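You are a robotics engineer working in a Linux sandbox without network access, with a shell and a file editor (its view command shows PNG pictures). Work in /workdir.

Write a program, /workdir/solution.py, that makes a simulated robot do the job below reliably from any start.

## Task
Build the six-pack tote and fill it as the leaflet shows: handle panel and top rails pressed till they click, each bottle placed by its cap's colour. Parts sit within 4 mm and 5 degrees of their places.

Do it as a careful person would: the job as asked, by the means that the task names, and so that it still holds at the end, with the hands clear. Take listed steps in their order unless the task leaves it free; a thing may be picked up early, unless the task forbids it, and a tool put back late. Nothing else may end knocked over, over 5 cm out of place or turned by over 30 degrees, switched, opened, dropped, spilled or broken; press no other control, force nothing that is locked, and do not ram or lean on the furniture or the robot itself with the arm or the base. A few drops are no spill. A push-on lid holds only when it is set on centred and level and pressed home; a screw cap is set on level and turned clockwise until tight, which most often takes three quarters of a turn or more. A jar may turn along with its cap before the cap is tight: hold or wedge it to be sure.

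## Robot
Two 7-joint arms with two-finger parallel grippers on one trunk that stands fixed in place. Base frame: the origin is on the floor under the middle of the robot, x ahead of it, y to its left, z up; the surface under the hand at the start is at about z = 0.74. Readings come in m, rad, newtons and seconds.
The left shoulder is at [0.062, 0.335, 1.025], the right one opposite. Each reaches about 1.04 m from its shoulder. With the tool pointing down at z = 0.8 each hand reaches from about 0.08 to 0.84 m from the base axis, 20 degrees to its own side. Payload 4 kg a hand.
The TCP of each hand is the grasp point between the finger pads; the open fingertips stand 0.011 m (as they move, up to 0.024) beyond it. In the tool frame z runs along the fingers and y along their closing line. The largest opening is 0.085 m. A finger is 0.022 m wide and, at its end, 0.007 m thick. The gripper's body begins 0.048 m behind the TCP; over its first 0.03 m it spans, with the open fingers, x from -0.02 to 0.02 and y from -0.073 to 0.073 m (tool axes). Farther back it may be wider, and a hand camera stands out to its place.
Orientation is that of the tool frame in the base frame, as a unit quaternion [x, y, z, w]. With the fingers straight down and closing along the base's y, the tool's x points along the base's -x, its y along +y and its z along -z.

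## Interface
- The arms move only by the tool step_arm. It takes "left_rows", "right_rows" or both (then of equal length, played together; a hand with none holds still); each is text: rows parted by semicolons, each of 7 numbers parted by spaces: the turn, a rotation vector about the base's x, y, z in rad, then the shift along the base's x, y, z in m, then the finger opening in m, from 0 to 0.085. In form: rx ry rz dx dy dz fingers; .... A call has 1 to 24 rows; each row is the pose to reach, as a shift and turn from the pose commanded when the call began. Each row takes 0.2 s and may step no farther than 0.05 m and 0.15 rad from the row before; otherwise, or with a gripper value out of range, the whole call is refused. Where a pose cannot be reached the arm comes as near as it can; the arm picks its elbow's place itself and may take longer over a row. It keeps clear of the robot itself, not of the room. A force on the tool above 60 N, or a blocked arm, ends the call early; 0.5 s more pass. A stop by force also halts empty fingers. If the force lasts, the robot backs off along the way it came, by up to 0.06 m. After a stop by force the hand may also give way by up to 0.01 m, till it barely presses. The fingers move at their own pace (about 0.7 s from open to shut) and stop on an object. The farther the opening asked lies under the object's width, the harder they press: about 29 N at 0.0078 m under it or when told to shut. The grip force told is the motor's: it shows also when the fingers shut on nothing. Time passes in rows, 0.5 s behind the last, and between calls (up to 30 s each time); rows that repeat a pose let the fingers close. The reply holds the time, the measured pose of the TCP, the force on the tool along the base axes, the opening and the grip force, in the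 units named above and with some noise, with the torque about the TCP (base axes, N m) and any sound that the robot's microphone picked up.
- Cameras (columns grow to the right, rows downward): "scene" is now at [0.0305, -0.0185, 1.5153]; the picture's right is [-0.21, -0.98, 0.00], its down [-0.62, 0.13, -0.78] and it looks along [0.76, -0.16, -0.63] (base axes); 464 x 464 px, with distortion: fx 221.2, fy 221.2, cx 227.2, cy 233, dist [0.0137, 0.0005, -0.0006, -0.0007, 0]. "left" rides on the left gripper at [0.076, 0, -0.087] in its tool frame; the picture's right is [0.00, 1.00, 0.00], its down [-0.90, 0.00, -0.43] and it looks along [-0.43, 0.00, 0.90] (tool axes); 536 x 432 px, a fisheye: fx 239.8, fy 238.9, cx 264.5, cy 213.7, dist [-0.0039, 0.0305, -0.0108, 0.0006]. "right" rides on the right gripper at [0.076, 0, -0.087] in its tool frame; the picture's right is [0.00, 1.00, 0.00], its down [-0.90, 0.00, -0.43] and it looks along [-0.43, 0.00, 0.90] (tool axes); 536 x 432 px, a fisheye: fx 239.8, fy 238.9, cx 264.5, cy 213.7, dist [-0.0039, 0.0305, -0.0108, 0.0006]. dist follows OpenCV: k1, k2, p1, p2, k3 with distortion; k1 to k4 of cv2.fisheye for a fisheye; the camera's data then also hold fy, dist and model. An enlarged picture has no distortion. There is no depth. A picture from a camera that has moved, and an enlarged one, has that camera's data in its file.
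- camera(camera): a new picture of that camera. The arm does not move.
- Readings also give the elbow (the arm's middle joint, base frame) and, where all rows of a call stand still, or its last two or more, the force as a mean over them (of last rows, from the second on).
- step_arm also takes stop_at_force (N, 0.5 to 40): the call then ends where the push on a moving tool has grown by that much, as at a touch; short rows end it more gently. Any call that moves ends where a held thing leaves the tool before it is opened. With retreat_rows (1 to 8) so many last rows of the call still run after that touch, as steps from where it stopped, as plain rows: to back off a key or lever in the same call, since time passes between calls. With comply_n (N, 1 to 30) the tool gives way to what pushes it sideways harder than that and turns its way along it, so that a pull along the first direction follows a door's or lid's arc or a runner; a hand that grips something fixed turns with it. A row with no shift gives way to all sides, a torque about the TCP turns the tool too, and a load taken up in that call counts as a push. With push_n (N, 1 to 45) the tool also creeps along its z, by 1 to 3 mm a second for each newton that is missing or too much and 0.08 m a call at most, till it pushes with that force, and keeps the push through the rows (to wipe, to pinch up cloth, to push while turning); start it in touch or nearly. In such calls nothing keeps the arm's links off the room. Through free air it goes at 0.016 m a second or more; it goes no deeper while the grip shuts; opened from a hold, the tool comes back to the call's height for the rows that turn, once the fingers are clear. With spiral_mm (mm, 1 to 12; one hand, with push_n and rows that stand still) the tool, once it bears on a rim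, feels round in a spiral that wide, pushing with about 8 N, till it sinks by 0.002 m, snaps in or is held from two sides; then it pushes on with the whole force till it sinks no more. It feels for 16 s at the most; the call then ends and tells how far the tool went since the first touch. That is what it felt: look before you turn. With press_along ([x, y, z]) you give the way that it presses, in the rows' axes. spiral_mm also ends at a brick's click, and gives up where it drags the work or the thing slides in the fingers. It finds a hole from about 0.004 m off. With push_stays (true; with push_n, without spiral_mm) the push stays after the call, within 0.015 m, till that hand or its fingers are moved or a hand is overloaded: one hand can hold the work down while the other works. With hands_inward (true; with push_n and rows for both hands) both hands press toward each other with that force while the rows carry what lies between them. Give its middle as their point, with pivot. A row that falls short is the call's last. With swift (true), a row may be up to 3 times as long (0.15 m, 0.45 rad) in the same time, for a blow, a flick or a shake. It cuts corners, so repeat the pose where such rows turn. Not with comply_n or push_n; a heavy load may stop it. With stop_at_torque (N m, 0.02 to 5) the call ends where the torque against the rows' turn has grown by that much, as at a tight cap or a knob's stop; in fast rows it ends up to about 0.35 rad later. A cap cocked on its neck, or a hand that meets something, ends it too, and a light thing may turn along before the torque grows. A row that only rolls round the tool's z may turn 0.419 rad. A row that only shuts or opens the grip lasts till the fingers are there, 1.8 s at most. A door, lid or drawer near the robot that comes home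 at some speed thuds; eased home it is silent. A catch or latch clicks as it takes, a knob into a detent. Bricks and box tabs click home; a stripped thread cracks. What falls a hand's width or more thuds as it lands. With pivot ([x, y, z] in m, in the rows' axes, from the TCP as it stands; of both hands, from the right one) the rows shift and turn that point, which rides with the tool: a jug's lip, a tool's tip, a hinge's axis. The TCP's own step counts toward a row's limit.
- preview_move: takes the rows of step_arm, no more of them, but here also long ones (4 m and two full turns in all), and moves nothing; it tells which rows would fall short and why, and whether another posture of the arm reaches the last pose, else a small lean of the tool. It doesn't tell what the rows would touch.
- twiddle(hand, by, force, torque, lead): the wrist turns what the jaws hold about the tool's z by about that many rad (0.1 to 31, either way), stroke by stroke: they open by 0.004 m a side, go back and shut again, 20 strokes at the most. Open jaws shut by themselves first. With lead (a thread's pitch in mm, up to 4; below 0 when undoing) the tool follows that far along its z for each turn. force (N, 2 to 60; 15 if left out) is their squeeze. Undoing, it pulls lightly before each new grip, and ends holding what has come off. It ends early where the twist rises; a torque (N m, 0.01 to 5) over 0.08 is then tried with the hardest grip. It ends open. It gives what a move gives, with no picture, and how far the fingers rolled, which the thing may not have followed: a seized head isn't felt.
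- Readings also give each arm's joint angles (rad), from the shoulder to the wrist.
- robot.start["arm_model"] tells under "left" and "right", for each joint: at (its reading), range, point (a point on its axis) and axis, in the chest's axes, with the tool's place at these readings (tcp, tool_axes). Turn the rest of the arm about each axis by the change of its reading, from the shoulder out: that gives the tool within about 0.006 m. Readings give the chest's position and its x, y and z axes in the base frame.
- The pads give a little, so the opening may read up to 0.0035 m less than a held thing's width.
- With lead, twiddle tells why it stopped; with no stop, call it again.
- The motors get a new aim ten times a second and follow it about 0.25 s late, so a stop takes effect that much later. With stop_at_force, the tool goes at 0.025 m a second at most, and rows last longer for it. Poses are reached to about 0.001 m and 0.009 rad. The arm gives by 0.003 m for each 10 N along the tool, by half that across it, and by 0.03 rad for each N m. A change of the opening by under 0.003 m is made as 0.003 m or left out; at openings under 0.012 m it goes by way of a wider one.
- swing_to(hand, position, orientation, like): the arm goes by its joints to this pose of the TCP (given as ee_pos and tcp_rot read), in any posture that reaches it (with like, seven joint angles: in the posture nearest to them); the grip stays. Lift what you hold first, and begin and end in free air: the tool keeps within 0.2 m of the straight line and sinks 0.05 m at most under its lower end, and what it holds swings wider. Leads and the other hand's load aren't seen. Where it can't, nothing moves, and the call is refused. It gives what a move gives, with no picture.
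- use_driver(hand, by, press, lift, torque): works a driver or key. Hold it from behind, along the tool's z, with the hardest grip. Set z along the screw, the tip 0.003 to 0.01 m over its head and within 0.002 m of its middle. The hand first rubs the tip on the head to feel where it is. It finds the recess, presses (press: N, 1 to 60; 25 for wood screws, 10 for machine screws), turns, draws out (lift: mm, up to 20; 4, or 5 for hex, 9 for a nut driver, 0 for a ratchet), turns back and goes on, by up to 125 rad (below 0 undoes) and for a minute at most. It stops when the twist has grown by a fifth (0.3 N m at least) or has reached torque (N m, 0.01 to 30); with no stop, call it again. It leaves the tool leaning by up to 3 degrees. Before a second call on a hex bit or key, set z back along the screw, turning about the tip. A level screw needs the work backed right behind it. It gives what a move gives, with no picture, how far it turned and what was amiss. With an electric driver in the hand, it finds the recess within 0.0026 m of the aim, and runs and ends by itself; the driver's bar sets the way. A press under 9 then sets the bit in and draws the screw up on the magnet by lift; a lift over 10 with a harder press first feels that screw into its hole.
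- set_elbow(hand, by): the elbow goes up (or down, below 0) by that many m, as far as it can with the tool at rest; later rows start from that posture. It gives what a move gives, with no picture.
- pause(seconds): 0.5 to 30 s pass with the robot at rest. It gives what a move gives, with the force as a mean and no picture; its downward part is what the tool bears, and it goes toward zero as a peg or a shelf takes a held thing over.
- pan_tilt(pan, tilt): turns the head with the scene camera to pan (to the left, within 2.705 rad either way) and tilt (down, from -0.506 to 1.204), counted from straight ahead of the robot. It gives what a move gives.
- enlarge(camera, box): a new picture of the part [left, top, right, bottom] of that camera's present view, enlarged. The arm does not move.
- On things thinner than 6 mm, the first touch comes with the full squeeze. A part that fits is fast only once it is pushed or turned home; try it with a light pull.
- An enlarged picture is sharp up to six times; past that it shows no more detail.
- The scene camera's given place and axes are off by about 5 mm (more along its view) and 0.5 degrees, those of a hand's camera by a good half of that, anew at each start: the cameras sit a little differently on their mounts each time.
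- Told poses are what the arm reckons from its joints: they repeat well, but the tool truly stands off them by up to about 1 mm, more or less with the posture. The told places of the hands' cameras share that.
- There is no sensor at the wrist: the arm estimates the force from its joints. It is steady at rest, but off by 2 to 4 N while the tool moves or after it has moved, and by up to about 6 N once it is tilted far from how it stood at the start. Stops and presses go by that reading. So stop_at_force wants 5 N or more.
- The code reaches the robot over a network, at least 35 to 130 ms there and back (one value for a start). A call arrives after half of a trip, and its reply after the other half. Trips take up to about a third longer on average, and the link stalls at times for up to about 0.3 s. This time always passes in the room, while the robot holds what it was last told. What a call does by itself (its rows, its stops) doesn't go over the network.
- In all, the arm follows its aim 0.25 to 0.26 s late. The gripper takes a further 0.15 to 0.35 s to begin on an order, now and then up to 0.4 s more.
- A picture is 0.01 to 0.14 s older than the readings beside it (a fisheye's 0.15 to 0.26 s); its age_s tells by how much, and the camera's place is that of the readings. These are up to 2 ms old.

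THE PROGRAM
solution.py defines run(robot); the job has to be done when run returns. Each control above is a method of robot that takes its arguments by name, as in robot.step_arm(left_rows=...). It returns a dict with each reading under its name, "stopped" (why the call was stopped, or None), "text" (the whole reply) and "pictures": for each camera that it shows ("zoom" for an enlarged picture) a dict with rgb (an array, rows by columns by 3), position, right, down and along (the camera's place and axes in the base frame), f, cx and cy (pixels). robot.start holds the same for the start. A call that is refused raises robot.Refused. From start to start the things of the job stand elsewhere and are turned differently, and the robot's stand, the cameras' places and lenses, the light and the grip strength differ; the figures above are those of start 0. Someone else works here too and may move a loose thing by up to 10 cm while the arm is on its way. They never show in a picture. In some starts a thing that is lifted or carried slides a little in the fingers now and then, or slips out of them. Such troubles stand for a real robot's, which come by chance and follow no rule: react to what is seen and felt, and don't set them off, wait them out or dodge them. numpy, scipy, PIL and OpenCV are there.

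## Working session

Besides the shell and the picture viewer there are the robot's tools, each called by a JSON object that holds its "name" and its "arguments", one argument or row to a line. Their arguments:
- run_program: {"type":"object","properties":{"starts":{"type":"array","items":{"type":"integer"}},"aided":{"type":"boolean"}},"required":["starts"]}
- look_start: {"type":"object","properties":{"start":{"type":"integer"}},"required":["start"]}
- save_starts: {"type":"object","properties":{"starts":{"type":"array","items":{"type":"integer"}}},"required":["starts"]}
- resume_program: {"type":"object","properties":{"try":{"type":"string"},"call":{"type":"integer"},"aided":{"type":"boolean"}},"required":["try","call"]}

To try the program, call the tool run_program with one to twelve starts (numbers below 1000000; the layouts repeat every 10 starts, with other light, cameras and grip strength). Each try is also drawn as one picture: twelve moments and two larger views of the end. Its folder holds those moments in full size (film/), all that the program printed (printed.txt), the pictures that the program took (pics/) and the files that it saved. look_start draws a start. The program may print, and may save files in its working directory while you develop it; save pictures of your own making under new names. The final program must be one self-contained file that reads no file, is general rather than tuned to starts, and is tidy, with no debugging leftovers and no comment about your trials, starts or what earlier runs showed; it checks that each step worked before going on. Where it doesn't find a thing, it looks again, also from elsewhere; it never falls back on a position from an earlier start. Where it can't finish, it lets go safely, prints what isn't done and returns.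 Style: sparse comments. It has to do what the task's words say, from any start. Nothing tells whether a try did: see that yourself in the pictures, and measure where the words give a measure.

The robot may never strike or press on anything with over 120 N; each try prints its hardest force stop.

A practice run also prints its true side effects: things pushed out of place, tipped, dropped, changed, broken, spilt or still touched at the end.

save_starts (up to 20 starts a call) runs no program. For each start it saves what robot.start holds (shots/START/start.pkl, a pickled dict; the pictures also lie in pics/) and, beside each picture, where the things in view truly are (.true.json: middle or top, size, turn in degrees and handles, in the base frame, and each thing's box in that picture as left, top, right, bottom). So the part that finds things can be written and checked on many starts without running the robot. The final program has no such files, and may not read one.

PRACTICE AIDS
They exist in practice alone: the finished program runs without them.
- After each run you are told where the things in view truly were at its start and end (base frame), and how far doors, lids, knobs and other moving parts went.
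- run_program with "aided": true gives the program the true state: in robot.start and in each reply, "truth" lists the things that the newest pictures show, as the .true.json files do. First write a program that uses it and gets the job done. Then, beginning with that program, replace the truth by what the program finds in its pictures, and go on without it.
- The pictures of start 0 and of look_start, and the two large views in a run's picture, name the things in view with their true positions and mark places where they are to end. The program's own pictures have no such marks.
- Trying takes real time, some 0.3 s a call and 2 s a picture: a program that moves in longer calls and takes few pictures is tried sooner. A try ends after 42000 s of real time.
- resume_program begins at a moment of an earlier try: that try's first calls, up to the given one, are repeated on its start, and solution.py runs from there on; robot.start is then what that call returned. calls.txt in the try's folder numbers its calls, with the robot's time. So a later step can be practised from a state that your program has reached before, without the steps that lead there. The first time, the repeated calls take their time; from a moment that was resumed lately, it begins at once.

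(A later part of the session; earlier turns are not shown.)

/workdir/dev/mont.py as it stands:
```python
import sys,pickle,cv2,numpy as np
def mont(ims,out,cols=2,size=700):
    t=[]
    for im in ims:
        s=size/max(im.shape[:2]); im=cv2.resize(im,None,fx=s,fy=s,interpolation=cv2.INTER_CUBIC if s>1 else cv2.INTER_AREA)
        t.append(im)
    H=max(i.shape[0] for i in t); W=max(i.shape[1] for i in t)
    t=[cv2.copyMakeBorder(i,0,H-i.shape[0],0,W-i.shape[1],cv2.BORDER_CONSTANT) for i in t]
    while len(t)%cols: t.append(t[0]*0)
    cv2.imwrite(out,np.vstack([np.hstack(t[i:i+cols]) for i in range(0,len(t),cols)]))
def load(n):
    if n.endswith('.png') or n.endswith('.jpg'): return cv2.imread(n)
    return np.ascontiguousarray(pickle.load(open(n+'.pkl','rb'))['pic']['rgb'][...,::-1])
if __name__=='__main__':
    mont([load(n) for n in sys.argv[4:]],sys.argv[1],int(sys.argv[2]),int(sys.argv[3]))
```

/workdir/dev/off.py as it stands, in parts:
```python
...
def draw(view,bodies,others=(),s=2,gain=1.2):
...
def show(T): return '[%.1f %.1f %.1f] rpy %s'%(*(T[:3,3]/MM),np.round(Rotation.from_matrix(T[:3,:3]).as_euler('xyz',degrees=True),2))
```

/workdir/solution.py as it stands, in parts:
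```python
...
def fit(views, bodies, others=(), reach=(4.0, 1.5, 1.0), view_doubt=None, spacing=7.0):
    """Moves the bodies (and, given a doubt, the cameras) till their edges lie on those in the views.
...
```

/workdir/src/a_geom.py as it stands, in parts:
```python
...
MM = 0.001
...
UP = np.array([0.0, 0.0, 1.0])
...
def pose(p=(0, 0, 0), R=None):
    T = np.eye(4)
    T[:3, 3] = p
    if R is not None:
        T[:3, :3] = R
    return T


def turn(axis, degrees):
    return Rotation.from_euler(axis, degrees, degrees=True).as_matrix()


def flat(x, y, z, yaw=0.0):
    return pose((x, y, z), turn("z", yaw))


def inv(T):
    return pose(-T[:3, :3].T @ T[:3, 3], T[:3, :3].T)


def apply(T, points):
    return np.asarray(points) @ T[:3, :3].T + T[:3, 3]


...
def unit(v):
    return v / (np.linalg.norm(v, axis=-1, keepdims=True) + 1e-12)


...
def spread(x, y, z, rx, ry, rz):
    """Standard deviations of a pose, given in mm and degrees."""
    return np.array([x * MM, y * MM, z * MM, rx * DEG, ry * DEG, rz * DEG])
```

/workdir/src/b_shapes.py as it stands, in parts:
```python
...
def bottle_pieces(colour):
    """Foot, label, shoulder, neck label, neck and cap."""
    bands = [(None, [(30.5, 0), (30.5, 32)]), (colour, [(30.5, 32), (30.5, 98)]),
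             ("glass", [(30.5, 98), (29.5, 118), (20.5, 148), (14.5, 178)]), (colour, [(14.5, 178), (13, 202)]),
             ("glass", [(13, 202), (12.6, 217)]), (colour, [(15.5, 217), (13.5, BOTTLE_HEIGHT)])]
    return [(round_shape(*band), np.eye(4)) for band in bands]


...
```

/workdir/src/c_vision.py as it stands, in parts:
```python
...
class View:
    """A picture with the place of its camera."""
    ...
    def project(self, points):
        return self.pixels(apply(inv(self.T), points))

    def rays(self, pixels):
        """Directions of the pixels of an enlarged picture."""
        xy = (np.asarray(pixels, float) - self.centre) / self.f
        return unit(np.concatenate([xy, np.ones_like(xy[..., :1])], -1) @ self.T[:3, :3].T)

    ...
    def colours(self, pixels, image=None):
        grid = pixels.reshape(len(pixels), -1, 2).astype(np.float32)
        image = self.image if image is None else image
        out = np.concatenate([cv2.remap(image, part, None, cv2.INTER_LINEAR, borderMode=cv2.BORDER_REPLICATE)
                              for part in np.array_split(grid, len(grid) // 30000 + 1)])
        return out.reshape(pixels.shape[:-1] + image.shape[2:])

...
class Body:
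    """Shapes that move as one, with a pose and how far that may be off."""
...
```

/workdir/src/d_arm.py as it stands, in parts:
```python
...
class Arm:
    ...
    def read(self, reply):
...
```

View /tmp/m.png

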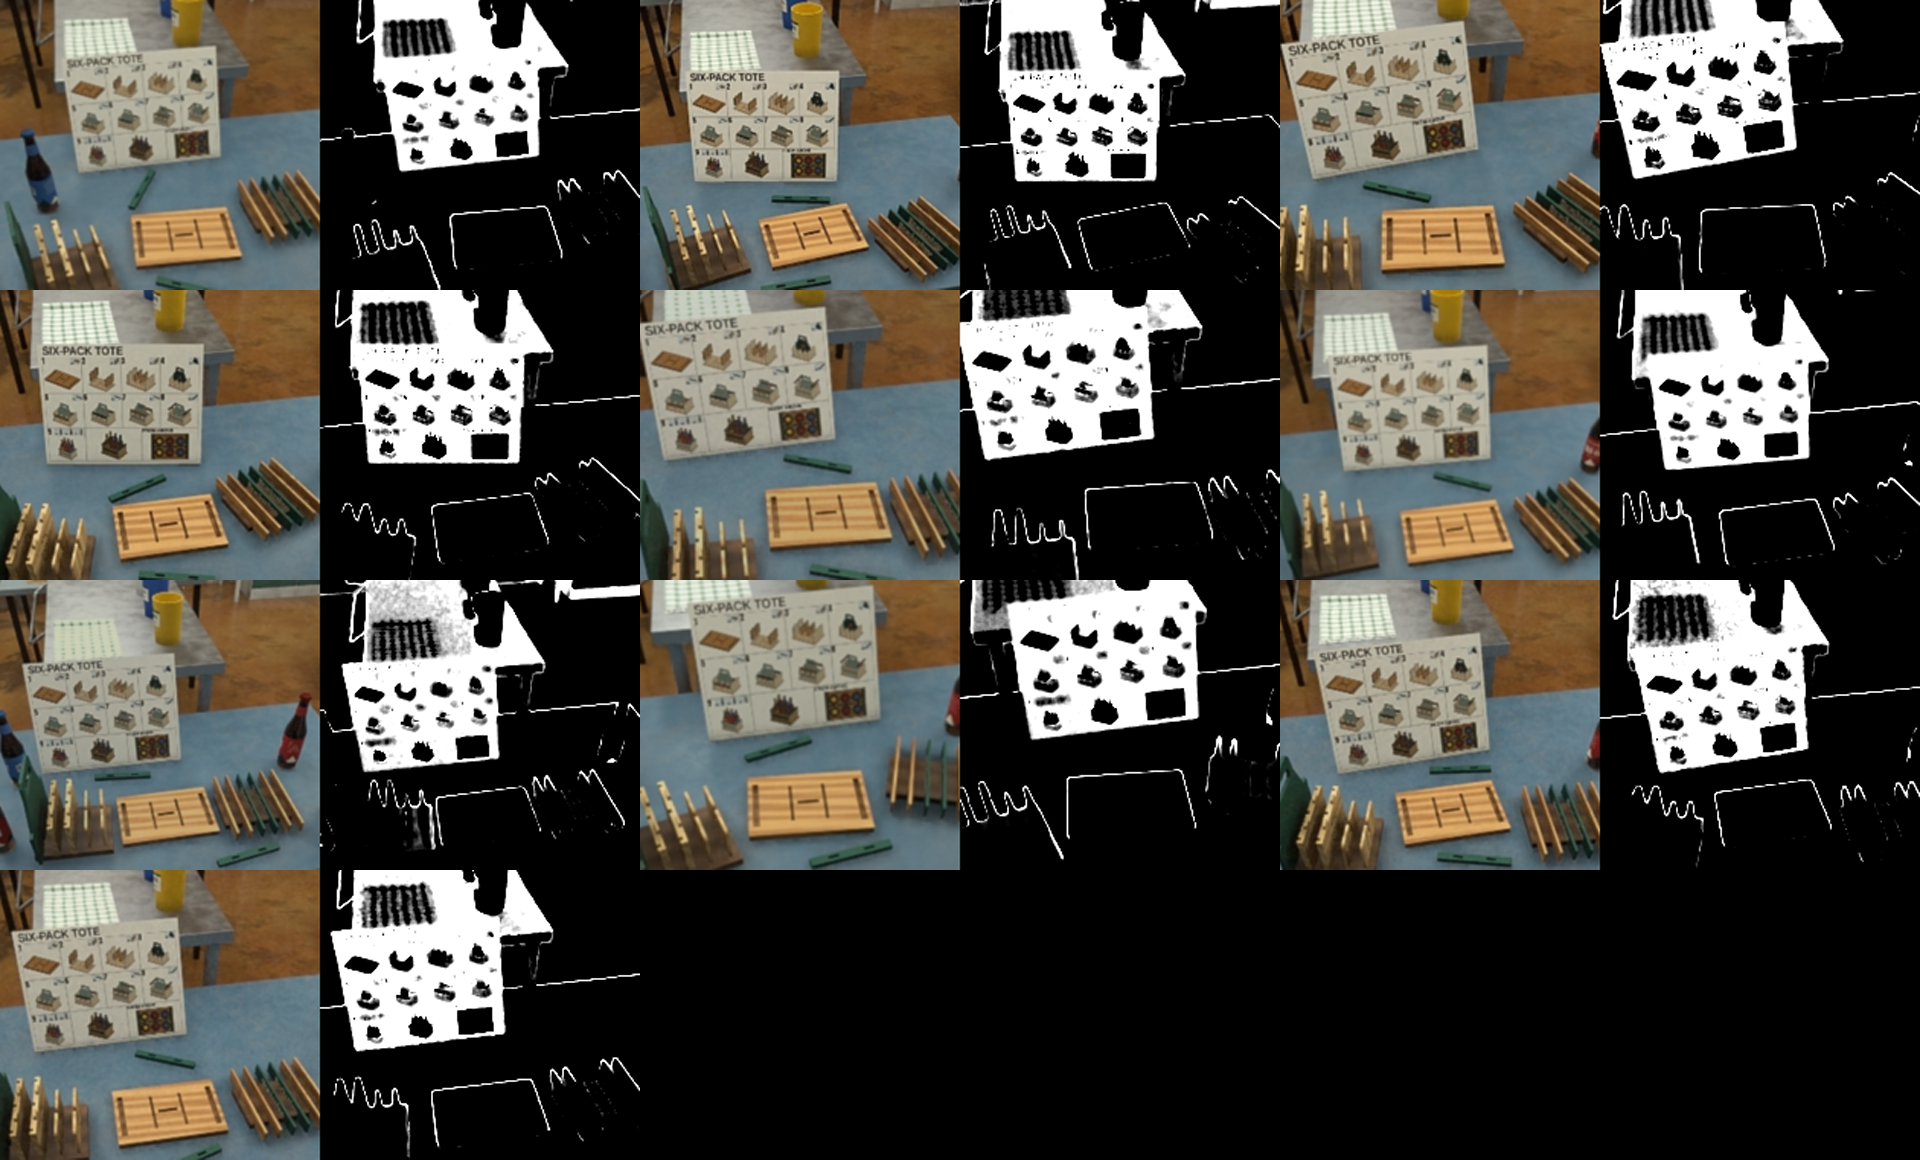

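```bash
cd /workdir; cat > /tmp/lf.py <<'E'
exec(open('dev/off.py').read())
from scipy.optimize import least_squares
d=pickle.load(open(f'runs/007_start13/survey.pkl','rb'))['log']
v=View(d['leaf']['pic'],'scene'); k=464/640
px=(np.array([(55,514),(458,513),(30,200),(465,201)])+.5)*k-.5
def frame(x): return flat(x[0],x[1],.742,x[2])@pose(R=turn('y',x[3]))
def f(x): return (v.project(apply(frame(x),[(0,x[4],0),(0,-x[4],0),(0,x[4],x[5]),(0,-x[4],x[5])]))-px).ravel()
r=least_squares(f,[.95,-.1,0,20,.18,.28]); print(r.x,r.fun)
F=frame(r.x); caps=(np.array([(350,453),(377,453),(405,453),(349,484),(377,484),(404,484),(328,436),(426,502)])+.5)*k-.5
e=apply(inv(F),v.T[:3,3]); ry=v.rays(caps)@F[:3,:3]; print((e-ry*(e[0]/ry[:,:1]))/MM)
print(np.log(v.colours(caps)/([88,102.6,115]/np.array([96,118,127]))+4)@np.array([[1,-1,0],[0,1,-1],[1/3,1/3,1/3]]).T)
ims=[]
for s,n,c,p in ((14,'z2','yellow',(.623,-.588)),(14,'z2','red',(.905,-.662)),(19,'z0','yellow',(.593,.326))):
    d=pickle.load(open(f'runs/007_start{s}/survey.pkl','rb'))['log']; v=View(d[n]['pic'],'scene')
    b=Body(bottle_pieces(c),flat(*p,.74),spread(4,4,.01,.01,.01,.01)); fit([v],[b],reach=(6,2,1.5)); print(show(b.T),b.support,b.seen,b.error[:2]/MM)
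    im=draw(v,[b],s=4)
    for sh,_ in b.pieces:
        r_,z=sh.profile[0]; e=unit((v.T[:3,3]-b.T[:3,3])*[1,1,0]); q=(v.project(b.T[:3,3]+e*r_+z*UP)+.5)*4; cv2.circle(im,tuple(q.astype(int)),4,(255,0,255),-1)
    q=v.project(apply(b.T,np.vstack([sh.hull for sh,_ in b.pieces])))*4; c0=((q.min(0)+q.max(0))/2).astype(int); im=cv2.copyMakeBorder(im,400,400,400,400,0); ims.append(im[c0[1]:c0[1]+800,c0[0]+120:c0[0]+680])
mont(ims,'/tmp/m.png',3,800)
E
python3 /tmp/lf.py
```

```text
[  0.971  -0.075 -10.233  31.605   0.21    0.3  ] [-0.057 -0.224 -0.178  0.225  0.053  0.47   0.165 -0.471]
[[   0.     -97.909   61.62 ]
 [   0.    -125.651   61.596]
 [   0.    -154.421   61.571]
 [   0.     -96.756   30.238]
 [   0.    -125.751   30.211]
 [   0.    -153.712   30.186]
 [   0.     -75.467   78.642]
 [   0.    -176.79    11.713]]
[[ 0.219  1.143  4.422]
 [ 1.16   0.176  3.742]
 [-0.431 -0.383  4.093]
 [ 0.222  1.273  4.357]
 [ 1.177  0.169  3.709]
 [-0.539 -0.39   4.038]
 [ 0.072  0.204  4.441]
 [ 0.024  0.101  4.926]]
[623.0 -589.5 740.0] rpy [-0.  0. -0.] 0.56982577 111 [0.754 0.718]
[900.4 -659.5 740.0] rpy [-0.  0. -0.] 0.5627979 112 [0.842 0.641]
[589.5 323.6 740.0] rpy [-0. -0.  0.] 0.5231595 112 [0.668 0.446]
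```

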